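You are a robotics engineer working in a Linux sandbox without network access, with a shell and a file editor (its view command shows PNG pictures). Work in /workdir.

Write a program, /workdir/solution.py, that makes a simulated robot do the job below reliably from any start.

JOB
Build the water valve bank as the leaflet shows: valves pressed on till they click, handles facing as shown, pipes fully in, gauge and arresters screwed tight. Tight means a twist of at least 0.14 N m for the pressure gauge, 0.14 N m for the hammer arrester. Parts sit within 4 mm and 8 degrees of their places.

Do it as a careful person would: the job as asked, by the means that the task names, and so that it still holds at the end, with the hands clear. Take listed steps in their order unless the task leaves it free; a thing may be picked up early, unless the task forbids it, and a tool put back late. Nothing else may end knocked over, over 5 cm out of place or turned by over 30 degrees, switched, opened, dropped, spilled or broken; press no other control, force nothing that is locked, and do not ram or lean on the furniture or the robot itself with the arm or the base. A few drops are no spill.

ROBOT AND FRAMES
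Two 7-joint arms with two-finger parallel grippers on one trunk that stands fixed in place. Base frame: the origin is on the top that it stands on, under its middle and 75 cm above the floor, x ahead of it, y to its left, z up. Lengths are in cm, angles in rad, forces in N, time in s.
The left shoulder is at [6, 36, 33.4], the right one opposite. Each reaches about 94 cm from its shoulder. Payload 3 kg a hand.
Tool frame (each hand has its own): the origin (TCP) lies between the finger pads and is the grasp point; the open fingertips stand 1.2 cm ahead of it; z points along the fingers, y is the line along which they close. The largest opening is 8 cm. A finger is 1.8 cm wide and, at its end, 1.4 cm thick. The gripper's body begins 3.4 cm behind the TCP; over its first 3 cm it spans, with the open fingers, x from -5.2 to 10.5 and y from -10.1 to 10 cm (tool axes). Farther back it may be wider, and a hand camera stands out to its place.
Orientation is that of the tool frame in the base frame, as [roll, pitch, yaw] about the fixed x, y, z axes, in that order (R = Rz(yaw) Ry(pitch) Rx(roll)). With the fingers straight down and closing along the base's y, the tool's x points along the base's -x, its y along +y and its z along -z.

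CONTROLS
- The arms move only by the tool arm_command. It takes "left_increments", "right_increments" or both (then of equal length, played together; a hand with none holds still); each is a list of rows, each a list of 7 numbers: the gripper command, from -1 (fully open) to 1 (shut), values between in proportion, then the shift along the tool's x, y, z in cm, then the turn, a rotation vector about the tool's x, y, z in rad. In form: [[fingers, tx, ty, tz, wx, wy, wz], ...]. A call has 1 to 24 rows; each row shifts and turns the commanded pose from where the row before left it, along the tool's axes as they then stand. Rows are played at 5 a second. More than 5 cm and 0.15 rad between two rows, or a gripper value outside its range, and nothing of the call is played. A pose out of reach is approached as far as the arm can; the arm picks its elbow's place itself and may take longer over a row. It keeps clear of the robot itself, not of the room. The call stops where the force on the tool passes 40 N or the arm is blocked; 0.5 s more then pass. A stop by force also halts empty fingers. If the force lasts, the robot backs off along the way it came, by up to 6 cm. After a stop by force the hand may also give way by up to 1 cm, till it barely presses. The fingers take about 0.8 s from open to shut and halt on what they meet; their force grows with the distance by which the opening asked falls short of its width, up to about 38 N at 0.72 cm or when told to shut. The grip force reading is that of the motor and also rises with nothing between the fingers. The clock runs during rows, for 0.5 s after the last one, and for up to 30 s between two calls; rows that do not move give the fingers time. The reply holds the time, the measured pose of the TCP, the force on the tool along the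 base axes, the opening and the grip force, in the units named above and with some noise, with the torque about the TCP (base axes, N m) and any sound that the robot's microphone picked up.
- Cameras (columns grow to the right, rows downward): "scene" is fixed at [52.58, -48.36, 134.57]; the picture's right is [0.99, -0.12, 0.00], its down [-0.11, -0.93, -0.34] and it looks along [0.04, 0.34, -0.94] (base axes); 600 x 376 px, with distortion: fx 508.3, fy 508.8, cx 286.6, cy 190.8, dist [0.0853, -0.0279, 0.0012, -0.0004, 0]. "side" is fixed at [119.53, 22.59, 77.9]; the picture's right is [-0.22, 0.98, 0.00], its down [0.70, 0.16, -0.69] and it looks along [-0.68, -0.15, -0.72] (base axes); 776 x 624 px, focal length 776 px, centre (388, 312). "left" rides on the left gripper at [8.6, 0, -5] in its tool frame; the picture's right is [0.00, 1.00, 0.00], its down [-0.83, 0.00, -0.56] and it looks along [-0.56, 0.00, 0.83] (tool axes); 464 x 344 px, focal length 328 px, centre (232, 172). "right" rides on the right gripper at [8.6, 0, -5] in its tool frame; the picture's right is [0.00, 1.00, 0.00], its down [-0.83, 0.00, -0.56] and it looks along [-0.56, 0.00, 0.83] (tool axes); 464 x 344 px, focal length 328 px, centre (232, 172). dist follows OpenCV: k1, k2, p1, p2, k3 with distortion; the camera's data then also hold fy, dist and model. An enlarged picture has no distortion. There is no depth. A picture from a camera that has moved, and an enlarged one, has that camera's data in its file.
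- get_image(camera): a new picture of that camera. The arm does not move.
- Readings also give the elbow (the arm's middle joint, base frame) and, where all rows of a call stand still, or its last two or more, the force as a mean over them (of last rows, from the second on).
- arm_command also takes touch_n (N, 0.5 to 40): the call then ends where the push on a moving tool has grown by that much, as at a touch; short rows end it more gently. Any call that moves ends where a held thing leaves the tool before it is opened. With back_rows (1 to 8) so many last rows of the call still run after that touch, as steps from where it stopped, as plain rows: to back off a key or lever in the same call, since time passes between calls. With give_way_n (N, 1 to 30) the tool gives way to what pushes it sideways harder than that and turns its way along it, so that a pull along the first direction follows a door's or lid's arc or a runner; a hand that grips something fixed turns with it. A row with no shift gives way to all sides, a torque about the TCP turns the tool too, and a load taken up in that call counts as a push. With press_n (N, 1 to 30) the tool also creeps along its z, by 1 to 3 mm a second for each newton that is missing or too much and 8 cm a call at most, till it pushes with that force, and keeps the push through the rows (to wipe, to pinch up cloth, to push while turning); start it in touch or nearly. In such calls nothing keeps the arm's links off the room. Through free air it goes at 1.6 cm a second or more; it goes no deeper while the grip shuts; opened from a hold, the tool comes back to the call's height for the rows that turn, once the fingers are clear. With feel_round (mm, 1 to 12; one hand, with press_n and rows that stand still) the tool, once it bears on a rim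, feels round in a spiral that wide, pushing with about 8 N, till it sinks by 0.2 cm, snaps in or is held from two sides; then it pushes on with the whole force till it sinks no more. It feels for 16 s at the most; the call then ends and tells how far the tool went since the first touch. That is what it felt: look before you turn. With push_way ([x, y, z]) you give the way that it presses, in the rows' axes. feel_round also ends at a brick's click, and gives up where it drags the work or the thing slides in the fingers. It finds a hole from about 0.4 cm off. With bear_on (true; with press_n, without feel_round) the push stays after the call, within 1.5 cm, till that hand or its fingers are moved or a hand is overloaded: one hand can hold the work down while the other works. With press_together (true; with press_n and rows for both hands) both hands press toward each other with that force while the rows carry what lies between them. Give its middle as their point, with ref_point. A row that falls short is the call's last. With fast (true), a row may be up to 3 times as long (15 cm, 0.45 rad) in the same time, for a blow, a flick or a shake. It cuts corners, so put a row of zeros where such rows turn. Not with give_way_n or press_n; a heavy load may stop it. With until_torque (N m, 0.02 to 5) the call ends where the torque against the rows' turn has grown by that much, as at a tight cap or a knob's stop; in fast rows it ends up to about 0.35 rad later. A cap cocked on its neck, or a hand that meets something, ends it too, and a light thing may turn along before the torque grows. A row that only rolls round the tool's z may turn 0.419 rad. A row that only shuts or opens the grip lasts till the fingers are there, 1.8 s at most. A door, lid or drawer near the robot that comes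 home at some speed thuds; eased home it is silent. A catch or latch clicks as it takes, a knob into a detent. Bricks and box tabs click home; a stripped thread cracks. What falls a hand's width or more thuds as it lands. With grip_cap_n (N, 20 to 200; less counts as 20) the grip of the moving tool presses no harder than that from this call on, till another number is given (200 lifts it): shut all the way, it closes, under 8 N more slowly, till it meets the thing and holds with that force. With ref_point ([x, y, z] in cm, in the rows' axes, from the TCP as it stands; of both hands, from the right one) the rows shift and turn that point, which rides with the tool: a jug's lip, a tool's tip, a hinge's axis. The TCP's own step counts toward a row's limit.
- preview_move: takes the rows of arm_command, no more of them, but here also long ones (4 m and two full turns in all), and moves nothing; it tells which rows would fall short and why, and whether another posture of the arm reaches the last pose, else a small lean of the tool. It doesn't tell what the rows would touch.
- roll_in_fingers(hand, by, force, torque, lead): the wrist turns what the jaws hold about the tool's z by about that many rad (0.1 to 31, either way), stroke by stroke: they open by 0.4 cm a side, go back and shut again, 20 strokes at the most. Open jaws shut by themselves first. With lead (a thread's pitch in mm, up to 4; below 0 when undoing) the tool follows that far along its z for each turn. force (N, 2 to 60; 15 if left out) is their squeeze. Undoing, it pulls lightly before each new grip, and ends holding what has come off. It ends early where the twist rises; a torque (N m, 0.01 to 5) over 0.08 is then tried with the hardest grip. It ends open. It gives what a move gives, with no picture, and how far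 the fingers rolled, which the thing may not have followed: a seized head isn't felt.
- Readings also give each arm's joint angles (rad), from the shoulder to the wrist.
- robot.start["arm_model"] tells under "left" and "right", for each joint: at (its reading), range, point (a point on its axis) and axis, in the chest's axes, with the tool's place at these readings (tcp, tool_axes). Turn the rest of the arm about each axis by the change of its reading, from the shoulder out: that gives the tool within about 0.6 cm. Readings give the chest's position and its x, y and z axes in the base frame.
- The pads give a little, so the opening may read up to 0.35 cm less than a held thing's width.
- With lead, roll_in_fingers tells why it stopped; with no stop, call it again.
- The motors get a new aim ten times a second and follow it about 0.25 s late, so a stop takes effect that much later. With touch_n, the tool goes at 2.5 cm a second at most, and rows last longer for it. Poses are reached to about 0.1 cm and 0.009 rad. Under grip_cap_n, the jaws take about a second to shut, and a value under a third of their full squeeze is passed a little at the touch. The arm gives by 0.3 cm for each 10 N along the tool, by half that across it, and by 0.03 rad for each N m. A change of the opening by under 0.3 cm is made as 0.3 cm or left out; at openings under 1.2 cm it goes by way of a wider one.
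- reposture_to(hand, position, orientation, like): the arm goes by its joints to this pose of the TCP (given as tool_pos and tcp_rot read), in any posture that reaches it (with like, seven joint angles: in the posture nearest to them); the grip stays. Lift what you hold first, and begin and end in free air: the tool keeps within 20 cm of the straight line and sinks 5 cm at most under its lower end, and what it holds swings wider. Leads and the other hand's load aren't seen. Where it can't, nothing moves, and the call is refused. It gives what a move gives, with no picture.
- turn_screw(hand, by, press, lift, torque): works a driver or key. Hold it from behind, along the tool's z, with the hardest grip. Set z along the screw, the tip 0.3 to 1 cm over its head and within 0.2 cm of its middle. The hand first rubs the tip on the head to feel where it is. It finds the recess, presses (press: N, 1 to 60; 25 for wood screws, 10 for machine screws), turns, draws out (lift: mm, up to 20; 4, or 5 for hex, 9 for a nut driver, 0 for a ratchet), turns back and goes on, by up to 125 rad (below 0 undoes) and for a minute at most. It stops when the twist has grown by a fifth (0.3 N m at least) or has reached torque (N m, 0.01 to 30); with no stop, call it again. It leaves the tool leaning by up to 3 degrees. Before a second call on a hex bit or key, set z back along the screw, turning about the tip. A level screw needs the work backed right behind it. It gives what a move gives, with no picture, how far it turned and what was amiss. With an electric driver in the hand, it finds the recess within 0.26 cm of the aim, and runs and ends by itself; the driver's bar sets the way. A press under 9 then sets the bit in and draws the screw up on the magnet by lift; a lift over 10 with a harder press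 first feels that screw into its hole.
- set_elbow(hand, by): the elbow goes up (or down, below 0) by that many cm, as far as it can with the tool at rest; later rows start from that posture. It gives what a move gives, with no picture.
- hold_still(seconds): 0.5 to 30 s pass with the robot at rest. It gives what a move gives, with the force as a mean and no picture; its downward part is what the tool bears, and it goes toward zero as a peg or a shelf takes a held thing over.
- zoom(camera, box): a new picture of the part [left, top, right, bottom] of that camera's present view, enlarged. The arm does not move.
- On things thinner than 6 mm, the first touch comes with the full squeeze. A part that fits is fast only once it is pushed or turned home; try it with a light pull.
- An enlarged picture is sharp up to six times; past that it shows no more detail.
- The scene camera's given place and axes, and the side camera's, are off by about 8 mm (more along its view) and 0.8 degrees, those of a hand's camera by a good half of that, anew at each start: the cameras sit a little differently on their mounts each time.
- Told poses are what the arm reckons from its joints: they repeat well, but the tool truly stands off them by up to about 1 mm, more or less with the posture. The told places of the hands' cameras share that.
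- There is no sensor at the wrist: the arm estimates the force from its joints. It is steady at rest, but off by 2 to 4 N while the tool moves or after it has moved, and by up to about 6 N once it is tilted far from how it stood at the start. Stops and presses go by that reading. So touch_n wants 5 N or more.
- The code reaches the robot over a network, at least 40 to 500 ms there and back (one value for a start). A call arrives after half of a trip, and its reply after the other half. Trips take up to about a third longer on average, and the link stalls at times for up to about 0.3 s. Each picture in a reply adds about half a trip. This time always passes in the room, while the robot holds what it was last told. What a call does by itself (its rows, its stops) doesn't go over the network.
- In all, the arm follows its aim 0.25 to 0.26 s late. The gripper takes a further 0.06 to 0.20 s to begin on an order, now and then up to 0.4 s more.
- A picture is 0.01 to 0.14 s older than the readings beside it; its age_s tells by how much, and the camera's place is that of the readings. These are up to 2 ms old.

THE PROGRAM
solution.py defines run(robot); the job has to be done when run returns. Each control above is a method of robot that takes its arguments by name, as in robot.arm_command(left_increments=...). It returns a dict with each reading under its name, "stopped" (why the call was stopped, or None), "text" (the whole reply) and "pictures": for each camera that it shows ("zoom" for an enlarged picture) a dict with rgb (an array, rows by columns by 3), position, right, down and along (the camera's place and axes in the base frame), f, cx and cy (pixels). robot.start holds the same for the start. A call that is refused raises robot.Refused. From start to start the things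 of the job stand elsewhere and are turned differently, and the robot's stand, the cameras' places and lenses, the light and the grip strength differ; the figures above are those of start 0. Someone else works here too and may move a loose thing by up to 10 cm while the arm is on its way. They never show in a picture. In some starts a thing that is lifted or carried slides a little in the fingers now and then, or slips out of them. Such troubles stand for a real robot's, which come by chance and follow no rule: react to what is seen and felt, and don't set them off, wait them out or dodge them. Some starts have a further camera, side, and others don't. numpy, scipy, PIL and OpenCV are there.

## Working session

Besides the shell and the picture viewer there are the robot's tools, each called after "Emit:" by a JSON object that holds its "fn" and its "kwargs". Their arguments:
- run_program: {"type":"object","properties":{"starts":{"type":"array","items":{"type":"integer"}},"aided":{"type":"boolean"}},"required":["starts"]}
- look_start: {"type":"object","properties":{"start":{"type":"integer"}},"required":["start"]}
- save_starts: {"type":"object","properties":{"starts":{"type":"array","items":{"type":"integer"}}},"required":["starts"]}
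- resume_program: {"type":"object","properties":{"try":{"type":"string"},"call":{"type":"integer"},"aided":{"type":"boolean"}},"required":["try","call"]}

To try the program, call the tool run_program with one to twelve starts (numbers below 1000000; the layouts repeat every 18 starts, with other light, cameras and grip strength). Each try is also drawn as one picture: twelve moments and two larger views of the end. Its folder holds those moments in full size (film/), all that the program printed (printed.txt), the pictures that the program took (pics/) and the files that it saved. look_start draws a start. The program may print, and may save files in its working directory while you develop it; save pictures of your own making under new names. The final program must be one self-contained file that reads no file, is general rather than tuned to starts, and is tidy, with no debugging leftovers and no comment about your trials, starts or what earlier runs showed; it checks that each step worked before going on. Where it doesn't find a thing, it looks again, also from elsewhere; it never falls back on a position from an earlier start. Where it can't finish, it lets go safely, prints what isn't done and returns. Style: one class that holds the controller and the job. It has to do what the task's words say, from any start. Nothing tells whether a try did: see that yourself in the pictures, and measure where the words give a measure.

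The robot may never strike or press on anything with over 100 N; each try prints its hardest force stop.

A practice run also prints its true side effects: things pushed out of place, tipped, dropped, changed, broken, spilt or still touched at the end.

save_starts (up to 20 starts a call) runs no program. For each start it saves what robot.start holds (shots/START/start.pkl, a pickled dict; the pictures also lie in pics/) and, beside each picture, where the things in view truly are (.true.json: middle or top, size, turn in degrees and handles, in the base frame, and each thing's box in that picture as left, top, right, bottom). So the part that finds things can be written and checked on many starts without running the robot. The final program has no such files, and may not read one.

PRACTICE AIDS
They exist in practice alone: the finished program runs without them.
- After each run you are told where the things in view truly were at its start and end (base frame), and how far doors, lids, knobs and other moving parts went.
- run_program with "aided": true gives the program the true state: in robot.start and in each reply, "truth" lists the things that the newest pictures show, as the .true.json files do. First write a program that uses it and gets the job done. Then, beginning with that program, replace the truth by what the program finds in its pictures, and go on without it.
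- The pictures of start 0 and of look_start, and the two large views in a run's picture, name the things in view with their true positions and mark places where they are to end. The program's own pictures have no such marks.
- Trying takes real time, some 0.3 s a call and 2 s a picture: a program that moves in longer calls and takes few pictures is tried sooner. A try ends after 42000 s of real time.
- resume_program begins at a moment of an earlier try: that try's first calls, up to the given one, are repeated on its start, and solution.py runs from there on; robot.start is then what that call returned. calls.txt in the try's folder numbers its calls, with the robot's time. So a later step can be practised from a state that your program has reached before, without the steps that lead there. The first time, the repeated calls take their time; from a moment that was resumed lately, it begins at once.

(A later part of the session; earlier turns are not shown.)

```bash
cd /workdir && cat dev/log.py dev/real.py dev/sub.py rs.sh tr.sh; cat tmp/p1.py tmp/q11.py; ls runs
```

```text
# ======== dev only
import pickle, time, traceback, io, os
RESUME=None
MTRUE=turned(math.pi/4*Z)@frame((40,-32.5,0))
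def R_(v,n=2): return np.round(np.asarray(v,float),n).tolist()
GLOBALS=[*KINDS,*STEPS,*(k.shape for k in KINDS),MANIFOLD.shape,BOARD,RACK,LEAFLET,BEHIND_BOARD,UNSEEN_PARTS,UNSEEN_TABLE,TABLE]
GID={id(g):k for k,g in enumerate(GLOBALS)}
def dump_state(j):
    b=io.BytesIO(); p=pickle.Pickler(b); p.persistent_id=lambda o: GID.get(id(o))
    d={k:v for k,v in j.__dict__.items() if k not in('robot','arms','stand','fixed_cameras','reading') and not callable(v)}
    p.dump(d); return b.getvalue()
def load_state(data):
    u=pickle.Unpickler(io.BytesIO(data)); u.persistent_load=lambda k: GLOBALS[k]; return u.load()
class Spy:
    def __init__(s,r): s.r=r; s.start=r.start; s.Refused=r.Refused; s.log=[]; s.stack=[]; s.st=dict(r.start); s.truth=r.start.get('truth'); s.n=0; s.states={}; s.fails=[]
    def __getattr__(s,name):
        def f(**kw):
            try: rep=getattr(s.r,name)(**kw)
            except s.r.Refused as e:
                print('   REFUSED',s.n,name,kw.get('hand'),R_(kw.get('position',0),0),str(e)[:150]); raise
            s.n+=1
            s.st.update({k:v for k,v in rep.items() if k!='pictures'})
            h=kw.get('hand') or ('left' if 'left_increments' in kw else 'right')
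            if name in('zoom','get_image'):
                s.truth=rep.get('truth'); j=s.job; pic=dict(list(rep['pictures'].values())[0])
                pic['rgb']=cv2.imencode('.jpg',np.asarray(pic['rgb'],np.uint8),[cv2.IMWRITE_JPEG_QUALITY,98,cv2.IMWRITE_JPEG_SAMPLING_FACTOR,cv2.IMWRITE_JPEG_SAMPLING_FACTOR_444])[1]
                s.log.append(dict(cam=kw['camera'],tag='/'.join(s.stack[1:]),n=s.n,step=len(j.mounted),pic=pic,truth=rep.get('truth'),st={k:v for k,v in s.st.items() if k.startswith(('left_','right_','time'))},state=dump_state(j),
                    mounts={k:m.pose for k,m in j.mounts.items()},mounted=[p.seat.name for p in j.mounted],taken={k:v.taken for k,v in j.held.items()},bank=j.bank.pose,board=j.board.pose,leaflet=j.leaflet.pose,loose=[(p.kind.name,p.pose) for p in j.loose],held={k:(v.part.kind.name,v.grip) for k,v in j.held.items()}))
            elif name!='preview_move':
                extra=[l for l in rep['text'].split('\n') if not l.startswith(('left_','right_','time','chest','truth','stops so far')) and l.strip() and 'joints allow' not in l]
                opts={k:v for k,v in kw.items() if k in('touch_n','press_n','feel_round','until_torque','by')}
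                d=np.abs(np.array(rep[h+'_joint angles'])-kw['like']).max() if 'like' in kw else 0
                if extra or d>.3 or 'press_n' in kw or 'by' in kw or s.stack[-1]=='screw_tight' and len(kw.get(h+'_increments',()))==3:
                    print(f"    . {s.n} t{rep['time']:.0f} {s.stack[-1]} {name[:4]} {h[0]} {opts} p{R_(rep[h+'_tool_pos'])} F{rep[h+'_force']} Tz{rep[h+'_wrist_torque'][2]} w{rep[h+'_width']}",f'dq{d:.1f}'*int(d>.3),[e[:150] for e in extra])
            return rep
        return f
def near_truth(spy,c,name):
    ts=[t for t in spy.truth or [] if name.split()[-1] in t['name'] and (name.split()[0] in t['name'])]
    return min(ts,key=lambda t:np.linalg.norm(np.subtract(t['centre'],c)),default=None)
def centre_of(p): return apply(p.pose,p.kind.middle+(.7*X if p.kind.handle else 0))
def err(spy,p):
    t=near_truth(spy,centre_of(p),p.kind.name)
    return '' if t is None else f"err{R_(centre_of(p)-t['centre'])} y{t['yaw']} t{t['tilt']}/{math.degrees(math.acos(np.clip(p.pose[2,2],-1,1))):.0f}"
def inM(p): return R_(apply(inverse(MTRUE),p),1)
LASTFIT=[0]; FITS=[]
_fit=fit
def fit(*a,**k):
    LASTFIT[0]=_fit(*a,**k); FITS.append(LASTFIT[0]); return LASTFIT[0]
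def spied(robot):
    spy=Spy(robot)
    if RESUME:
        saved=pickle.load(open(f'/workdir/runs/{RESUME[0]}/states.pkl','rb')); now=robot.start; spy.start=saved['start']; spy.n=RESUME[1]
    j=ValveBankJob(spy); spy.job=j; cpu={}
    if RESUME:
        j.__dict__.update(load_state(saved[RESUME[1]])); j.reading.update(now)
    spy.states['start']=dict(spy.start)
    def wrap(name):
        f=getattr(j,name)
        def g(*a,**k):
            spy.stack.append(name); t=time.process_time(); nf=len(FITS)
            if name=='mount': print(f"== {a[0].name} call {spy.n} t{spy.st['time']} cpu {time.process_time():.0f}")
            if name in('mount','inspect') or name=='survey' and not j.held: spy.states[spy.n]=dump_state(j)
            try: r=f(*a,**k)
            except RuntimeError as e:
                if not hasattr(e,'told'):
                    e.told=1; print('   !!',spy.n,'/'.join(spy.stack[2:]),e,'fit',round(LASTFIT[0],2)); spy.fails.append((len(j.mounted),str(e)))
                    if spy.fails.count(spy.fails[-1])>=4 or len(spy.fails)>16: raise ValueError('dev abort')
                raise
            finally: spy.stack.pop(); cpu[name]=cpu.get(name,0)+time.process_time()-t
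            if name=='calibrate': d=inverse(MTRUE)@j.bank.pose; print('  bank',R_(d[:3,3]),R_(rotvec(d)[2],4),{k:R_(m.pose[:3,3]) if k in HANDS else bool(m.aligned) for k,m in j.mounts.items()},'leaflet',R_((inverse(MTRUE)@j.leaflet.pose)[:2,3],1),j.leaflet.shape is LEAFLET)
            if name=='survey': print('  survey',spy.n,'missing',[k.name for k in j.missing()],[(p.kind.name[:1]+p.kind.name.split()[-1][:1],inM(middle_of(p)),R_(p.match)) for p in j.loose if getattr(p,'match',1)<.75],f'{time.process_time()-t:.0f}s')
            if name=='plan_pick': print('  plan',r and (r.hand,r.part.kind.name,inM(middle_of(r.part)),'use',r.grasp.use,'w',r.grasp.width,round(r.opening,2),'lean',R_(angle_between(r.tool[:3,2],-Z)),'cost',R_(r.cost)),f'{time.process_time()-t:.1f}s')
            if name=='plan_meeting': print('  meeting',r and (inM(r.offer[:3,3]),R_(r.cost),R_(r.grasp.cost)),f'{time.process_time()-t:.1f}s')
            if name=='glance': print('  glance',spy.n,r,err(spy,a[1]),'loose',len(j.loose),'of',sum(j.needed(k) for k in KINDS))
            if name=='check_hold': h=j.held[a[0]]; print(f"  hold {spy.n} {spy.stack[-1]} m{R_(FITS[nf:])}{' SLID' if h.taken is h.grip else ''} w{j.width(a[0])} tcp{R_(inverse(h.grip)[:3,3])} ax{R_(h.grip[:3,2],3)}",err(spy,h.part))
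            if name=='follow_bank': spy.bankfit=R_(FITS[nf:])
            if name=='aim': d=inverse(MTRUE)@j.bank.pose; print(f"   aim m{spy.bankfit} part-seat",R_(j.held[a[0]].part.pose[:3,3]-(r@j.held[a[0]].grip)[:3,3]),'bank',R_(d[:2,3]),R_(np.degrees(rotvec(d)[2]),1),'spin',R_(rotvec(r[:3,:3]@j.tool(a[0])[:3,:3].T),3))
            if name=='check_seat': d=inverse(a[1].seat.pose)@a[1].place; print(f"  offset {spy.n} {a[1].seat.name} {r} m{spy.bankfit} {LASTFIT[0]:.2f} z{R_(d[2,3])} spin{R_(np.degrees(rotvec(d)[2]),1)}",err(spy,a[1]))
            return r
        setattr(j,name,g)
    for n in 'work mount calibrate survey plan_pick plan_meeting glance check_hold aim check_seat follow_bank grip_again pick hand_over put_down set_on secure screw_tight press_home recover fetch travel peer find_bank align_fixed_cameras withdraw placing inspect retire'.split():
        if hasattr(j,n): wrap(n)
    return spy,j,cpu
def run(robot):
    import sys
    spy,j,cpu=spied(robot); out=sys.stdout; sys.stdout=open('trace.txt','w',buffering=1)
    try:
        if RESUME: spy.stack.append('work'); j.begin=lambda:None
        j.work()
    except Exception: traceback.print_exc(file=sys.stdout)
    finally:
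        sys.stdout.close(); sys.stdout=out; L=open('trace.txt').read().split('\n')
        print('troubles',sum('!!' in l for l in L),[l[6:110] for l in L if '!!' in l][:3]); print(L[-2][:150])
        pickle.dump(spy.log,open('log.pkl','wb')); pickle.dump(spy.states,open('states.pkl','wb')); print('cpu',round(time.process_time()),{k:round(v) for k,v in cpu.items() if v>40 and k not in('work','mount','fetch')})
import sys,os,glob,pickle,time
os.environ['OMP_NUM_THREADS']='1'
exec(''.join(open(f).read() for f in sorted(glob.glob('/workdir/src/*.py')))); exec(open('/workdir/dev/log.py').read())
def toolof(st,h): return frame(st[h+"_tool_pos"],Rotation.from_euler("xyz",st[h+"_tcp_rot"]).as_matrix())
def park_all(j):
    for h in HANDS:
        set_pose(j,h,PARKING[h])
def set_pose(j,h,pose,q=None):
    if q is None: q=j.posture_for(h,[pose],[])[0]
    j.reading[h+'_joint angles']=q; j.reading[h+'_tool_pos']=pose[:3,3]; j.reading[h+'_tcp_rot']=Rotation.from_matrix(pose[:3,:3]).as_euler('xyz')
def real(run,call=None):
    S=pickle.load(open(f'/workdir/runs/{run}/states.pkl','rb')); j=ValveBankJob(SimpleNamespace(start=S['start']))
    j.__dict__.update(load_state(S[S['last'] if call is None else call])); park_all(j); return j
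def draw(j,res,n,s=6):
    im=np.full((46*s,96*s,3),235,np.uint8); P=lambda p:(np.array([(p[...,0]+50)*s,(28-p[...,1])*s]).T*16).astype(np.int32)
    col={RED:(0,0,200),BLUE:(200,60,0),DARK:(60,60,60),BRASS:(0,170,200),COPPER:(40,100,190),WOOD:(150,190,215),PLAIN:(200,200,200),WHITE:(255,255,255),STEEL:(170,170,170),BEVEL:(170,170,170)}
    for b in [j.leaflet,j.stand,j.board,j.bank,j.rack]+j.loose+j.mounted:
        for pc in sorted(b.shape,key=lambda pc:pc.corners[:,2].max()):
            c=tuple(int(x*.8) for x in col[pc.tone]) if b is j.rack else col[pc.tone]
            cv2.fillConvexPoly(im,cv2.convexHull(P(apply(inverse(MTRUE)@b.pose,pc.corners))),c,cv2.LINE_AA,4)
    for p,t in res:
        q=P(apply(inverse(MTRUE),middle_of(p)))//16; cv2.putText(im,t,(q[0]-20,q[1]-12),0,.42,(255,255,255),3); cv2.putText(im,t,(q[0]-20,q[1]-12),0,.42,(0,110,0),1)
    cv2.putText(im,str(n),(500,25),0,.8,(0,0,0),2); return im
R20=sorted(os.path.basename(p) for p in glob.glob('/workdir/runs/020_start*'))
sys.path.insert(0,'/workdir/tmp')
from mont import mont
np.set_printoptions(precision=3,suppress=True,linewidth=170)
_LOGS={}
def logof(run):
    if run not in _LOGS: _LOGS[run]=(pickle.load(open(f'/workdir/runs/{run}/log.pkl','rb')),pickle.load(open(f'/workdir/runs/{run}/states.pkl','rb'))['start'])
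    return _LOGS[run]
_J={}
def at(run,n):
    """job as it stood just after picture n was taken, and that view"""
    L,start=logof(run); e=next(e for e in L if e['n']==n)
    if run not in _J: _J[run]=ValveBankJob(SimpleNamespace(start=start))
    j=_J[run]; j.__dict__.update(load_state(e['state'])); j.reading.update(e['st']); j.e=e
    pic=dict(e['pic']); pic['rgb']=cv2.imdecode(pic['rgb'],1)
    for h,hold in j.held.items(): hold.part.pose=j.tool(h)@hold.grip
    j.call=lambda *a,**k: {'pictures':{e['cam']:pic,'zoom':pic}}
    return j,j.look(e['cam'])
def overlay(view,bodies,k=2,others=(),cols=((0,255,0),(0,255,255),(255,0,255))):
    im=cv2.resize(np.clip(view.rgb,0,255).astype(np.uint8)[:,:,::-1].copy(),None,fx=k,fy=k,interpolation=cv2.INTER_CUBIC)
    for i,b in enumerate(bodies):
        e=expected_edges(view,b,list(others))
        if e is None: continue
        for p in project(view,apply(b.pose,e.points)):
            cv2.circle(im,(int(((p[0]+.5)*k-.5)*16),int(((p[1]+.5)*k-.5)*16)),int(6*k),cols[i%len(cols)],-1,cv2.LINE_AA,4)
    return im
def quality(view,bodies,others=(),k=2,span=.15,crop=None):
    im=cv2.resize(np.clip(view.rgb,0,255).astype(np.uint8)[:,:,::-1].copy(),None,fx=k,fy=k,interpolation=cv2.INTER_CUBIC); P=[]
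    for b in bodies:
        e=expected_edges(view,b,without(list(bodies)+list(others),b))
        if e is None: continue
        sc=scale_at(view,apply(b.pose,e.points.mean(0))); f,tr,cl=measured_edges(view,b,e,int(np.clip(span*sc,2,40)))
        for p,a,t,c in zip(project(view,apply(b.pose,e.points)),f,tr,cl):
            if t>0: P.append(p); cv2.circle(im,(int(((p[0]+.5)*k-.5)*16),int(((p[1]+.5)*k-.5)*16)),int(6*k),(255,0,255) if c<.3 else (0,255,0) if abs(a)<1+.05*sc else (0,255,255),-1,cv2.LINE_AA,4)
    if crop and P:
        c=(np.min(P,0)+np.max(P,0))/2*k; im=cv2.getRectSubPix(im,crop,(float(c[0]),float(c[1])))
    return im
def loadjob(f):
    """views of a job log, as the job had them"""
    L=pickle.load(open(f,'rb')); V=[]
    for e in L:
        if e['pic']['rgb'].ndim<3: e['pic']['rgb']=cv2.imdecode(e['pic']['rgb'],1)
    st0=pickle.load(open('/workdir/shots/4/start.pkl','rb')); j=ValveBankJob(SimpleNamespace(start=st0))
    for e in L:
        sc=[j.stand,body(RACK,e.get('board',e['bank']))]
        for h in HANDS:
            sc+=hand_bodies(toolof(e['st'],h),e['st'][h+'_width'],h!=e['cam'])
            if h!=e['cam']: sc+=j.link_bodies(h,np.array(e['st'][h+'_joint angles']))
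        v=view_of(e['pic'],body([],e['mounts'][e['cam']],gain=np.float32(1)),sc); v.__dict__.update({k:e[k] for k in e if k not in('pic','mounts')})
        v.fix=[body(MANIFOLD.shape,e['bank']),body(BOARD,e.get('board',e['bank'])),body(LEAFLET,e['leaflet'])]; V.append(v)
    return V
def bgr(v): return np.clip(v.rgb,0,255).astype(np.uint8)[:,:,::-1].copy()
NAMED={k.name:k for k in KINDS}
def sub(f,a,b,n=1):
    f='/workdir/'+f; s=open(f).read(); assert a in s,(f,a); open(f,'w').write(s.replace(a,b) if n==0 else s.replace(a,b,n))
def cut(f,start,end,new):
    s=open('/workdir/'+f).read(); a=s.index(start); b=s.index(end,a) if end else len(s); open('/workdir/'+f,'w').write(s[:a]+new+s[b:])
#!/bin/bash
# rs.sh RUN CALL: dev build that resumes
cd /workdir; sed "s/^RESUME=None/RESUME=('$1',$2)/" dev/log.py > tmp/log_rs.py; ./mk.sh tmp/log_rs.py
#!/bin/bash
# tr.sh run [from-call] [to-call]: compact trace
awk -v a=${2:-0} -v b=${3:-99999} '{n=""; if($1=="."||$1=="!!"||$1=="hold"||$1=="glance"||$1=="offset"||$1=="survey"||$1=="REFUSED")n=$2; if(n!="")c=n+0; if(c>=a&&c<=b)print}' /workdir/runs/$1/trace.txt | sed -e 's/stopped in row \([0-9]*\) ([a-z]* hand): the force on the tool changed by as much.*/TOUCH row \1/' -e 's/the [a-z]* tool went since the first touch/went/' -e 's/, /,/g' -e 's/it sank and bears again.*/SANK/' -e "s/'//g" | cut -c1-${W:-210}
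exec(open('/workdir/dev/real.py').read())
for run in R20[int(sys.argv[1])::2]:
    j=real(run); res=[]; n=int(run[-3:])%18; t0=time.time()
    j.loose=[p for p in j.loose if p.kind not in (GAUGE,ARRESTER)]
    for p in [p for p in j.loose if p.kind.handle]:
        t=''
        for built in(0,1):
            j.mounted=[body(s.kind.shape,j.bank.pose@s.pose,kind=s.kind,seat=s) for s in STEPS[:10]] if built else []
            pl=j.plan_pick([p]); t+=('/' if built else '')+(f'{pl.hand[0]}{"MPS"[pl.grasp.use]}{pl.cost:.0f}' if pl else 'X')
        res.append((p,t))
    j.mounted=[]
    print(n,[(apply(inverse(MTRUE),middle_of(p))[:2].round().astype(int).tolist(),t) for p,t in res],round(time.time()-t0),flush=True); cv2.imwrite(f'/workdir/tmp/lay{n}.png',draw(j,res,n))
exec(open('/workdir/dev/real.py').read())
j,v=at('021_start186',106); print([(p.kind.name,inM(middle_of(p)),R_(p.match),R_(p.pose[2,2])) for p in j.loose if not p.kind.handle])
j,v=at('021_start100',624); j.look=lambda c:v; j.check_hold('right'); del j.look; grip=j.held['right'].grip; seat=STEPS[9]; place=j.bank.pose@seat.pose
j.held={}; park_all(j); things=j.things()
print('spin in hand',rotvec(inverse(grip))[:],inverse(grip)[:3,1])
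for g in [inverse(grip)]+[g.pose for g in seat.kind.grasps if g.use==MOUNT]:
    tool=place@g; out=[]
    for h in HANDS:
        p=j.posture_for(h,[raised(tool,12),raised(tool,5),tool],things); out.append(p and R_(p[1]))
    print(R_(math.atan2(g[1,0],g[0,0])),'room',R_(hand_room([tool,raised(tool,3)],2*seat.kind.girth+1.2,things,1.2)),out)
002_start0
003_start4
004_start4
005_start4
006_start0
007_start0
008_start0
009_start0
010_start4
011_start100
012_start112
012_start114
012_start116
012_start117
012_start119
012_start120
012_start122
012_start125
013_start4
014_start0
014_start100
015_start0
015_start100
016_start100
017_start0
019_start0
019_start100
020_start181
020_start182
020_start183
020_start185
020_start186
020_start187
020_start189
020_start190
020_start191
020_start193
020_start194
020_start197
021_start0
021_start100
021_start186
021_start189
022_start186
```

```bash
cd /workdir && (time timeout 560 python3 tmp/p1.py 0 > tmp/p1_0.txt 2>&1 &  timeout 560 python3 tmp/p1.py 1 > tmp/p1_1.txt 2>&1; wait); cat tmp/p1_0.txt tmp/p1_1.txt
```

```text
1 [([-18, -13], 'rP3/rP3'), ([-39, -6], 'lP3/lP3'), ([-24, 14], 'lP4/lP4'), ([-32, 8], 'lP4/lP4'), ([-21, 6], 'lP4/rP5'), ([-39, 7], 'lS6/lS6'), ([-31, 18], 'rP5/rP5')] 45
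3 [([-7, 15], 'lP3/lP3'), ([-14, -13], 'rP3/rP3'), ([-24, 15], 'lP3/lP3'), ([-26, 1], 'lS5/rS5'), ([-36, -4], 'lP4/lP4'), ([-39, 8], 'lP4/lP4'), ([-28, -11], 'rP3/rP3')] 15
6 [([-15, 12], 'lS5/lS5'), ([-32, 10], 'lS5/lS5'), ([-24, 10], 'lP3/lP3'), ([-38, -3], 'lP3/lP3'), ([-40, 8], 'lS6/lS6'), ([-30, -1], 'lS5/lS5'), ([-23, 2], 'lM0/lP2')] 50
9 [([-10, 14], 'lP4/lP4'), ([-32, -13], 'lP3/lP3'), ([-32, 1], 'lS5/lS5'), ([-40, -10], 'lP4/lP4'), ([-24, 14], 'rP3/rP3'), ([-16, 12], 'lS6/lS6'), ([-35, 8], 'lP4/lP4')] 36
11 [([-22, 7], 'lP4/lP5'), ([-23, 14], 'lS6/lS6'), ([-29, -11], 'lP3/lP3'), ([-23, -11], 'rP3/rP3'), ([-30, 12], 'rP4/rP4'), ([-33, 2], 'lP4/lP4'), ([-40, 9], 'lS6/lS6')] 56
14 [([-42, 7], 'lS6/lS6'), ([-20, -14], 'rP3/rP3'), ([-26, 14], 'lS5/lS5'), ([-29, 8], 'lP4/lP4'), ([-10, 12], 'lP3/lP3'), ([-34, -7], 'lM0/lM0'), ([-24, -2], 'rP4/rP4')] 35
2 [([0, -13], 'rP3/rP3'), ([-21, -14], 'rP3/rP3'), ([-34, -4], 'lP4/lP4'), ([-40, 4], 'lP4/lP4'), ([-24, 16], 'lP4/lP4'), ([-36, 13], 'lP4/lP4'), ([-41, -2], 'lP3/lP3')] 24
5 [([-38, -9], 'lP3/lP3'), ([2, 16], 'rP3/rP4'), ([-21, -10], 'lP3/lP3'), ([-27, 17], 'lP4/lP4'), ([-29, 6], 'lP3/lP3'), ([-37, 6], 'lP4/lP4'), ([-36, 13], 'rP5/rP5')] 28
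7 [([-19, 13], 'lP3/lP3'), ([-25, 16], 'lP3/lP3'), ([-23, -12], 'lP3/lP3'), ([-30, 12], 'lP4/lP4'), ([-38, -9], 'lP3/lP3'), ([-39, 10], 'lP4/lP4'), ([-29, -12], 'lP4/lP4')] 24
10 [([-21, 17], 'lP4/lP4'), ([-33, 7], 'lP3/lP3'), ([-21, -2], 'lP3/lP4'), ([-39, -13], 'lP4/lP4'), ([-27, 15], 'lP4/lP4'), ([-34, 15], 'lP5/lP5'), ([-29, -12], 'lP3/lP3')] 31
13 [([-39, 4], 'lP5/lP5'), ([-21, 10], 'lP4/lP4'), ([-11, 15], 'rP3/rP3'), ([-25, -8], 'lP3/lP3'), ([-36, -11], 'lP3/lP3'), ([-32, 8], 'lP3/lP3'), ([-26, 9], 'lM0/lM0')] 25
17 [([-12, 19], 'rP3/rP3'), ([-1, 16], 'rP4/lS5'), ([-35, 5], 'lP3/lP3'), ([-31, -13], 'lP3/lP3'), ([-31, 16], 'lP5/lP5'), ([-24, 6], 'lP4/lP4'), ([-20, 12], 'lP3/lP3')] 32
real	3m59.999s
user	3m57.883s
sys	0m1.324s
```

```bash
cd /workdir && W=200 ./tr.sh 021_start0 0 330 | head -230
```

```text
  bank [-0.1,0.13,-0.0] 0.0003 {scene: True,right: [0.59,-0.55,-0.44],left: [0.17,-0.66,-0.54],side: True} leaflet [-3.3,21.7] True
  survey 65 missing [] [] 36s
== gauge on the HOT bar call 65 t109.1 cpu 51
  plan (left,gauge,[36.9,8.7,3.3],use,0,w,5.0,np.float64(6.6),lean,0.0,cost,0.0) 1.3s
  glance 68 True err[-0.15,0.18,0.04] y-130.0 t0/0 loose 17 of 17
  glance 70 True err[-0.17,0.12,0.04] y-130.0 t0/0 loose 17 of 17
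  hold 76 pick m[0.8,0.92] SLID w4.99 tcp[0.13,-0.15,3.49] ax[0.002,-0.027,-1.0] err[-0.11,0.3,0.29] y-129.0 t1/1
  hold 78 aim m[0.94] w4.99 tcp[0.14,-0.13,3.48] ax[0.004,-0.028,-1.0] err[-0.13,0.31,0.33] y-144.0 t1/0
   aim m[0.91] part-seat [0.05,0.01,7.47] bank [-0.06,0.19] 0.0 spin [0.004,-0.0,0.0]
  hold 81 aim m[0.9] w4.99 tcp[0.16,-0.14,3.5] ax[0.006,-0.027,-1.0] err[-0.06,0.2,0.34] y-144.0 t1/0
   aim m[0.9] part-seat [-0.2,-0.02,4.05] bank [-0.03,0.2] 0.0 spin [0.004,0.0,0.0]
  hold 83 aim m[0.94] w4.99 tcp[0.12,-0.18,3.49] ax[0.002,-0.03,-1.0] err[-0.1,0.3,0.26] y-144.0 t1/0
   aim m[0.91] part-seat [0.07,-0.01,2.38] bank [-0.04,0.19] -0.0 spin [0.001,0.003,0.0]
    . 85 t171 set_on arm_ l {touch_n: 6} p[51.65,12.3,10.82] F[0.2,0.7,-1.4] Tz-0.07 w4.96  ["TOUCH row 5
    . 86 t174 set_on arm_ l {press_n: 8} p[51.66,12.3,10.82] F[-2.7,2.4,5.8] Tz-0.05 w4.96  []
  hold 87 aim m[0.89] w4.96 tcp[0.15,-0.13,3.49] ax[0.02,-0.032,-0.999] err[-0.06,0.25,0.37] y-144.0 t0/1
   aim m[0.89] part-seat [0.09,0.09,0.8] bank [-0.14,0.19] 0.0 spin [0.014,-0.001,0.0]
    . 90 t207 screw_tight roll l {by: 6.28} p[51.58,12.27,10.32] F[-0.5,0.2,-2.4] Tz0.04 w7.47  [fingers rolled: 6.283,strokes: 4]
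    . 91 t240 screw_tight roll l {by: 6.28} p[51.58,12.31,10.24] F[0.2,0.0,-1.3] Tz0.06 w7.44  [fingers rolled: 6.283,strokes: 4]
    . 92 t281 screw_tight roll l {by: 6.28} p[51.57,12.25,10.18] F[-0.8,1.3,-0.3] Tz0.08 w7.53  [fingers rolled: 5.812,strokes: 5,stopped: the twist at the wrist rose to the torque asked for]
    . 95 t287 screw_tight arm_ l {} p[51.49,12.16,10.21] F[-3.7,-2.0,-1.4] Tz0.47 w4.99  []
    . 97 t290 screw_tight arm_ l {} p[51.49,12.16,10.21] F[-0.6,1.6,-1.7] Tz0.04 w6.17  []
  offset 99 gauge on the HOT bar True m[0.81] 0.92 z0.0 spin-0.0 err[-0.21,0.12,0.04] y-144.0 t0/0
== arrester on the HOT bar call 100 t292.8 cpu 58
  plan (left,arrester,[27.9,3.6,5.7],use,0,w,2.4,np.float64(4.0),lean,0.0,cost,0.0) 1.3s
  glance 103 True err[3.82,4.23,-0.05] y45.0 t0/0 loose 16 of 16
  glance 105 True err[3.82,4.21,-0.05] y45.0 t0/0 loose 16 of 16
  hold 111 pick m[0.78,0.75,0.77,0.13,0.17] w2.36 tcp[0.12,0.05,7.98] ax[0.001,-0.002,-1.0] err[3.7,4.26,13.0] y45.0 t0/0
  hold 113 aim m[0.88,0.86,0.85,0.18,0.15] w2.36 tcp[0.22,0.03,7.99] ax[0.012,-0.001,-1.0] err[-7.57,-5.35,13.42] y45.0 t0/1
   aim m[0.85] part-seat [-0.12,-0.07,7.79] bank [-0.08,0.28] 0.4 spin [0.01,-0.003,-0.0]
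  hold 116 aim m[0.94] w2.36 tcp[0.14,0.06,7.96] ax[0.006,-0.002,-1.0] err[-7.4,-5.33,9.8] y45.0 t0/0
   aim m[0.79,0.79] part-seat [0.05,-0.01,4.13] bank [-0.04,0.29] 0.4 spin [-0.005,0.002,-0.0]
  hold 118 aim m[0.93] w2.36 tcp[0.18,0.08,7.96] ax[0.003,-0.0,-1.0] err[-7.51,-5.26,8.11] y45.0 t0/0
   aim m[0.83] part-seat [-0.03,0.09,2.45] bank [-0.09,0.31] 0.4 spin [-0.008,0.0,0.0]
    . 120 t326 set_on arm_ l {touch_n: 6} p[57.24,18.21,15.06] F[-0.2,2.1,-0.8] Tz0.11 w2.36  ["TOUCH row 7
    . 121 t328 set_on arm_ l {press_n: 8} p[57.25,18.21,15.05] F[-3.7,3.4,7.8] Tz0.09 w2.36  []
  hold 122 aim m[0.93] w2.36 tcp[0.2,0.07,7.98] ax[0.005,0.003,-1.0] err[-7.47,-5.31,6.12] y45.0 t0/0
   aim m[0.81] part-seat [-0.01,-0.04,0.51] bank [-0.06,0.32] 0.4 spin [0.001,-0.004,-0.0]
    . 125 t360 screw_tight roll l {by: 6.28} p[57.06,18.09,14.52] F[-0.5,0.8,-0.1] Tz0.05 w3.78  [fingers rolled: 6.283,strokes: 4]
    . 126 t389 screw_tight roll l {by: 6.28} p[57.05,18.11,14.35] F[-0.5,0.9,-0.3] Tz0.01 w3.78  [fingers rolled: 6.283,strokes: 4]
    . 127 t425 screw_tight roll l {by: 6.28} p[57.04,18.08,14.15] F[0.5,1.3,-1.7] Tz-0.04 w3.78  [fingers rolled: 5.637,strokes: 5,stopped: the twist at the wrist rose to the torque asked for]
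    . 130 t430 screw_tight arm_ l {} p[57.08,18.17,14.18] F[1.2,1.6,-0.2] Tz0.69 w2.39  []
    . 132 t433 screw_tight arm_ l {} p[57.09,18.08,14.16] F[-0.6,-0.4,-0.1] Tz0.03 w3.56  []
  offset 134 arrester on the HOT bar True m[0.81] 0.96 z0.0 spin-0.0 err[-7.59,-5.19,5.55] y45.0 t0/0
== arrester on the COLD bar call 135 t436.2 cpu 67
  plan (left,arrester,[22.2,3.6,5.7],use,0,w,2.4,np.float64(4.0),lean,0.0,cost,0.01) 1.2s
  glance 138 True err[-0.2,0.19,-0.05] y45.0 t0/0 loose 15 of 15
  glance 140 True err[-0.23,0.17,-0.05] y45.0 t0/0 loose 15 of 15
  hold 146 pick m[0.77,0.79,0.78,0.43,0.21] w2.36 tcp[0.14,-0.01,7.94] ax[0.005,-0.002,-1.0] err[-0.12,0.18,0.02] y45.0 t1/0
  hold 148 aim m[0.86,0.88,0.89,0.46,0.47] w2.36 tcp[0.08,-0.05,7.96] ax[-0.004,-0.005,-1.0] err[-0.22,0.08,-0.03] y90.0 t1/0
   aim m[0.74,0.74] part-seat [0.1,0.16,12.62] bank [-0.15,0.43] 0.7 spin [-0.009,-0.001,-0.0]
  hold 151 aim m[0.82,0.85,0.8,0.22,0.21] w2.36 tcp[0.13,-0.03,7.95] ax[-0.004,-0.002,-1.0] err[-0.27,0.12,-0.05] y90.0 t0/0
   aim m[0.74,0.73] part-seat [-0.05,0.01,4.06] bank [-0.2,0.4] 0.7 spin [0.002,-0.005,0.0]
  hold 153 aim m[0.79,0.84,0.81,0.24,0.21] w2.36 tcp[0.12,-0.06,7.99] ax[-0.002,-0.002,-1.0] err[-0.25,0.06,-0.08] y90.0 t1/0
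   aim m[0.72,0.72] part-seat [0.0,-0.08,2.37] bank [-0.18,0.4] 0.7 spin [0.004,0.004,0.0]
    . 155 t472 set_on arm_ l {touch_n: 6} p[63.58,11.76,15.03] F[-0.3,0.2,0.8] Tz-0.1 w2.36  ["TOUCH row 7
    . 156 t474 set_on arm_ l {press_n: 8} p[63.59,11.75,15.02] F[-2.9,1.4,6.7] Tz-0.09 w2.36  []
  hold 157 aim m[0.81,0.81,0.8,0.22,0.17] w2.36 tcp[0.14,-0.06,7.99] ax[-0.005,0.001,-1.0] err[-0.27,0.11,-0.02] y90.0 t0/0
   aim m[0.78,0.78] part-seat [-0.08,0.06,0.44] bank [-0.18,0.39] 0.6 spin [-0.006,-0.006,0.0]
    . 160 t498 screw_tight roll l {by: 6.28} p[63.64,11.65,14.5] F[0.6,0.3,1.4] Tz0.1 w3.78  [fingers rolled: 6.283,strokes: 3]
    . 161 t526 screw_tight roll l {by: 6.28} p[63.63,11.65,14.34] F[-1.9,3.2,0.1] Tz-0.06 w3.78  [fingers rolled: 6.283,strokes: 3]
    . 162 t561 screw_tight roll l {by: 6.28} p[63.68,11.65,14.21] F[0.6,0.6,-0.5] Tz-0.09 w3.69  [fingers rolled: 5.533,strokes: 4,stopped: the twist at the wrist rose to the torque asked for]
    . 165 t566 screw_tight arm_ l {} p[63.73,11.65,14.21] F[1.7,-0.7,-0.5] Tz0.43 w2.39  []
    . 167 t569 screw_tight arm_ l {} p[63.71,11.64,14.21] F[-0.8,0.1,-0.4] Tz-0.02 w3.6  []
  offset 169 arrester on the COLD bar True m[0.9] 0.96 z0.0 spin-0.0 err[-0.0,0.1,-0.05] y90.0 t0/0
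== red valve at port 1 call 170 t572.3 cpu 77
  plan (left,red valve,[-39.1,4.7,2.2],use,1,w,4.15,np.float64(5.75),lean,0.1,cost,2.96) 0.6s
  glance 173 True err[-0.21,0.13,0.12] y29.0 t90/90 loose 14 of 14
  glance 175 True err[-0.19,0.13,0.16] y29.0 t90/90 loose 14 of 14
  hold 181 pick m[0.7,0.82,0.66,0.09,0.12] SLID w4.09 tcp[0.89,0.27,1.93] ax[-0.998,-0.006,0.063] err[-0.25,0.06,-0.04] y26.0 t91/94
  meeting ([-23.6,3.3,14.7],0.16,0.0) 1.7s
  hold 184 hand_over m[0.85,0.83,0.81,0.1,0.07] w4.09 tcp[0.83,0.2,2.03] ax[-0.997,-0.008,0.076] err[-0.19,0.04,-0.12] y72.0 t50/53
  hold 188 hand_over m[0.8,0.75,0.76,0.09,0.08] w4.09 tcp[0.81,0.19,2.02] ax[-0.997,-0.008,0.077] err[-0.21,0.05,-0.11] y72.0 t50/53
  hold 195 hand_over m[0.97] w2.67 tcp[0.02,0.04,5.38] ax[-0.016,-0.004,-1.0] err[-0.08,-0.06,0.15] y71.0 t50/50
  hold 199 aim m[0.97] w2.67 tcp[0.01,0.07,5.39] ax[-0.022,-0.003,-1.0] err[-0.1,-0.02,0.08] y46.0 t0/0
   aim m[0.97] part-seat [-0.02,-0.09,12.68] bank [-0.12,0.2] 0.6 spin [0.003,0.005,-0.005]
  hold 202 aim m[0.94] w2.67 tcp[-0.02,0.06,5.39] ax[-0.025,-0.003,-1.0] err[-0.04,0.04,0.07] y45.0 t0/1
   aim m[0.95] part-seat [0.01,-0.16,5.07] bank [-0.08,0.19] 0.5 spin [0.006,0.006,-0.0]
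  hold 204 aim m[0.89] w2.67 tcp[-0.02,0.11,5.43] ax[-0.02,-0.003,-1.0] err[-0.07,-0.02,0.11] y45.0 t1/0
   aim m[0.91] part-seat [-0.04,0.05,3.4] bank [-0.11,0.17] 0.5 spin [-0.007,-0.004,-0.004]
    . 206 t639 set_on arm_ r {touch_n: 6} p[38.39,-0.96,12.52] F[-0.3,0.8,-0.6] Tz0.14 w2.67  ["TOUCH row 11
    . 207 t641 set_on arm_ r {press_n: 24} p[38.41,-0.93,11.97] F[-6.0,-2.9,21.4] Tz0.02 w2.67  [heard: snap]
  hold 208 aim m[0.95] w2.67 tcp[-0.0,0.12,5.4] ax[-0.026,-0.004,-1.0] err[-0.07,-0.03,0.08] y45.0 t0/0
   aim m[0.9] part-seat [0.07,-0.03,0.04] bank [-0.09,0.17] 0.5 spin [0.007,0.002,0.009]
    . 209 t644 press_home arm_ r {press_n: 30} p[38.41,-0.92,11.96] F[-8.1,-4.8,28.7] Tz0.03 w2.67  []
    . 210 t646 press_home arm_ r {press_n: 5} p[38.41,-0.93,11.96] F[-1.3,2.0,4.0] Tz0.04 w2.67  []
  hold 211 aim m[0.94] w2.67 tcp[0.01,0.11,5.39] ax[-0.029,-0.005,-1.0] err[-0.07,-0.01,0.08] y45.0 t0/0
   aim m[0.91] part-seat [0.07,-0.02,0.03] bank [-0.07,0.18] 0.5 spin [0.005,0.004,0.006]
  offset 214 red valve at port 1 True m[0.95] 0.95 z0.0 spin-1.9 err[-0.17,-0.05,0.0] y45.0 t0/0
== red valve at port 2 call 215 t651.7 cpu 85
  plan (left,red valve,[-24.9,12.1,2.3],use,1,w,4.15,np.float64(5.75),lean,0.0,cost,3.2) 0.7s
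  glance 221 True err[-0.24,0.06,0.09] y88.0 t90/90 loose 13 of 13
  glance 223 True err[-0.21,-0.01,0.13] y88.0 t90/90 loose 13 of 13
  hold 229 pick m[0.79,0.97] SLID w4.09 tcp[0.72,0.35,2.09] ax[-1.0,0.017,0.022] err[-0.23,0.03,0.12] y89.0 t90/91
  meeting ([-23.7,3.3,19.8],0.48,0.0) 1.5s
   REFUSED 229 reposture_to left [32.0,-9.0,20.0] it found no way there; nothing moved
  hold 231 hand_over m[0.85,0.86,0.2,0.08,0.07] w4.09 tcp[0.77,0.26,2.09] ax[-0.999,0.016,0.031] err[-0.16,0.19,-0.04] y74.0 t50/52
  hold 235 hand_over m[0.83,0.84,0.2,0.09,0.07] w4.09 tcp[0.78,0.31,2.07] ax[-1.0,0.015,0.024] err[-0.17,0.23,-0.03] y74.0 t50/51
  hold 242 hand_over m[0.95] w2.67 tcp[0.02,0.03,5.38] ax[-0.017,0.0,-1.0] err[-0.05,0.01,0.09] y74.0 t50/49
  hold 246 aim m[0.96] w2.67 tcp[0.01,0.06,5.39] ax[-0.024,0.001,-1.0] err[-0.09,0.01,0.05] y45.0 t1/0
   aim m[0.94] part-seat [-0.0,-0.1,12.68] bank [-0.09,0.2] 0.6 spin [0.006,0.004,0.005]
  hold 249 aim m[0.96] w2.67 tcp[0.03,0.06,5.37] ax[-0.022,-0.0,-1.0] err[-0.09,0.04,0.03] y46.0 t1/0
   aim m[0.93] part-seat [-0.0,-0.06,5.09] bank [-0.09,0.2] 0.6 spin [-0.003,0.003,-0.005]
  hold 251 aim m[0.94] w2.67 tcp[-0.01,0.08,5.4] ax[-0.02,0.0,-1.0] err[-0.13,0.02,0.06] y46.0 t1/0
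   aim m[0.93] part-seat [0.02,0.06,3.3] bank [-0.1,0.15] 0.7 spin [-0.004,0.002,-0.008]
    . 253 t725 set_on arm_ r {touch_n: 6} p[42.22,2.97,12.98] F[0.7,-0.1,-1.3] Tz0.1 w2.67  ["TOUCH row 9
    . 254 t727 set_on arm_ r {press_n: 24} p[42.22,3.01,11.94] F[-6.0,-3.1,22.1] Tz0.18 w2.67  [heard: snap]
  hold 255 aim m[0.89] w2.67 tcp[-0.01,0.06,5.38] ax[-0.023,-0.001,-1.0] err[-0.12,0.04,0.07] y45.0 t0/1
   aim m[0.89] part-seat [0.04,0.02,-0.04] bank [-0.08,0.17] 0.6 spin [0.009,0.0,0.001]
    . 256 t730 press_home arm_ r {press_n: 30} p[42.22,3.04,11.93] F[-8.3,-5.6,27.3] Tz0.18 w2.67  []
    . 257 t732 press_home arm_ r {press_n: 5} p[42.24,3.02,11.93] F[-1.3,2.1,3.6] Tz0.16 w2.67  []
  hold 258 aim m[0.89] w2.67 tcp[-0.03,0.08,5.39] ax[-0.026,-0.002,-1.0] err[-0.09,0.04,0.05] y45.0 t0/0
   aim m[0.9] part-seat [0.04,0.03,-0.04] bank [-0.08,0.14] 0.6 spin [0.008,0.0,0.003]
  offset 262 red valve at port 2 True m[0.93] 0.97 z0.0 spin-0.3 err[-0.15,0.0,0.0] y45.0 t0/0
== red valve at port 3 call 263 t738.6 cpu 93
  plan (left,red valve,[-14.4,12.3,2.3],use,2,w,6.0,np.float64(7.6),lean,0.02,cost,4.56) 2.2s
  glance 269 True err[-0.27,0.12,0.17] y132.0 t90/90 loose 12 of 12
  glance 271 True err[-0.24,0.07,0.19] y132.0 t90/90 loose 12 of 12
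  plan (left,red valve,[-14.4,12.4,2.3],use,2,w,6.0,np.float64(7.6),lean,0.07,cost,5.37) 4.6s
  glance 275 True err[-0.24,0.09,0.18] y132.0 t90/90 loose 12 of 12
  glance 277 True err[-0.26,0.06,0.17] y132.0 t90/90 loose 12 of 12
  hold 283 pick m[0.93] w6.01 tcp[0.46,-0.11,2.88] ax[0.002,-1.0,0.001] err[-0.26,0.07,0.11] y131.0 t90/90
    . 286 t793 put_down arm_ l {touch_n: 6} p[17.69,-11.78,2.32] F[1.5,0.8,-0.9] Tz-0.21 w6.01  ["TOUCH row 12
  plan (left,red valve,[-36.1,12.1,2.3],use,1,w,4.15,np.float64(5.75),lean,0.07,cost,3.23) 0.8s
  glance 292 True err[-0.17,0.16,0.11] y-3.0 t90/90 loose 12 of 12
  glance 294 True err[-0.17,0.1,0.11] y-3.0 t90/90 loose 12 of 12
  hold 300 pick m[0.84,0.85,0.67,0.08,0.11] w4.09 tcp[0.88,0.64,1.96] ax[-1.0,0.003,0.011] err[-0.2,0.15,0.13] y-2.0 t90/91
  meeting ([-23.5,3.4,19.9],0.42,0.0) 3.6s
  hold 302 hand_over m[0.88] w4.09 tcp[0.86,0.6,2.07] ax[-1.0,0.002,0.023] err[-0.25,0.19,-0.05] y84.0 t51/51
  hold 306 hand_over m[0.85,0.85,0.2,0.07,0.11] w4.09 tcp[0.85,0.6,2.06] ax[-1.0,0.002,0.023] err[-0.26,0.17,-0.05] y84.0 t51/51
  hold 313 hand_over m[0.99] w2.67 tcp[-0.02,0.02,5.4] ax[-0.003,-0.002,-1.0] err[-0.14,0.04,0.1] y84.0 t51/50
  hold 317 aim m[0.99] w2.67 tcp[-0.03,0.09,5.4] ax[-0.016,-0.002,-1.0] err[-0.09,0.06,-0.0] y46.0 t1/1
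   aim m[0.96] part-seat [0.03,-0.11,12.73] bank [-0.11,0.19] 0.6 spin [0.011,0.001,-0.0]
  hold 320 aim m[0.95] w2.67 tcp[-0.01,0.06,5.37] ax[-0.014,-0.001,-1.0] err[-0.11,0.14,0.06] y46.0 t1/0
   aim m[0.94] part-seat [-0.02,-0.02,5.1] bank [-0.07,0.18] 0.7 spin [-0.001,0.004,0.0]
  hold 322 aim m[0.92] w2.67 tcp[-0.01,0.08,5.39] ax[-0.013,-0.001,-1.0] err[-0.09,0.04,0.03] y46.0 t1/0
   aim m[0.96] part-seat [-0.02,0.02,3.38] bank [-0.09,0.17] 0.7 spin [-0.003,-0.005,0.001]
    . 324 t861 set_on arm_ r {touch_n: 6} p[46.08,6.93,12.86] F[1.0,0.4,-4.4] Tz0.24 w2.67  ["TOUCH row 9
    . 325 t864 set_on arm_ r {press_n: 24} p[46.09,7.03,11.9] F[-5.6,-6.7,22.3] Tz-0.03 w2.67  [heard: snap]
  hold 326 aim m[0.9] w2.67 tcp[-0.05,0.1,5.41] ax[-0.02,-0.003,-1.0] err[-0.13,0.11,0.01] y46.0 t0/1
   aim m[0.9] part-seat [0.07,0.01,-0.03] bank [-0.08,0.18] 0.6 spin [0.012,0.003,-0.003]
    . 327 t866 press_home arm_ r {press_n: 30} p[46.1,7.07,11.89] F[-9.5,-7.3,28.9] Tz-0.05 w2.67  []
    . 328 t869 press_home arm_ r {press_n: 5} p[46.1,7.04,11.89] F[-1.5,1.8,3.1] Tz-0.06 w2.67  []
  hold 329 aim m[0.89] w2.67 tcp[-0.06,0.08,5.39] ax[-0.027,-0.003,-1.0] err[-0.1,0.13,0.01] y46.0 t0/1
   aim m[0.89] part-seat [0.06,0.04,-0.06] bank [-0.06,0.16] 0.6 spin [0.011,0.004,-0.007]
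```

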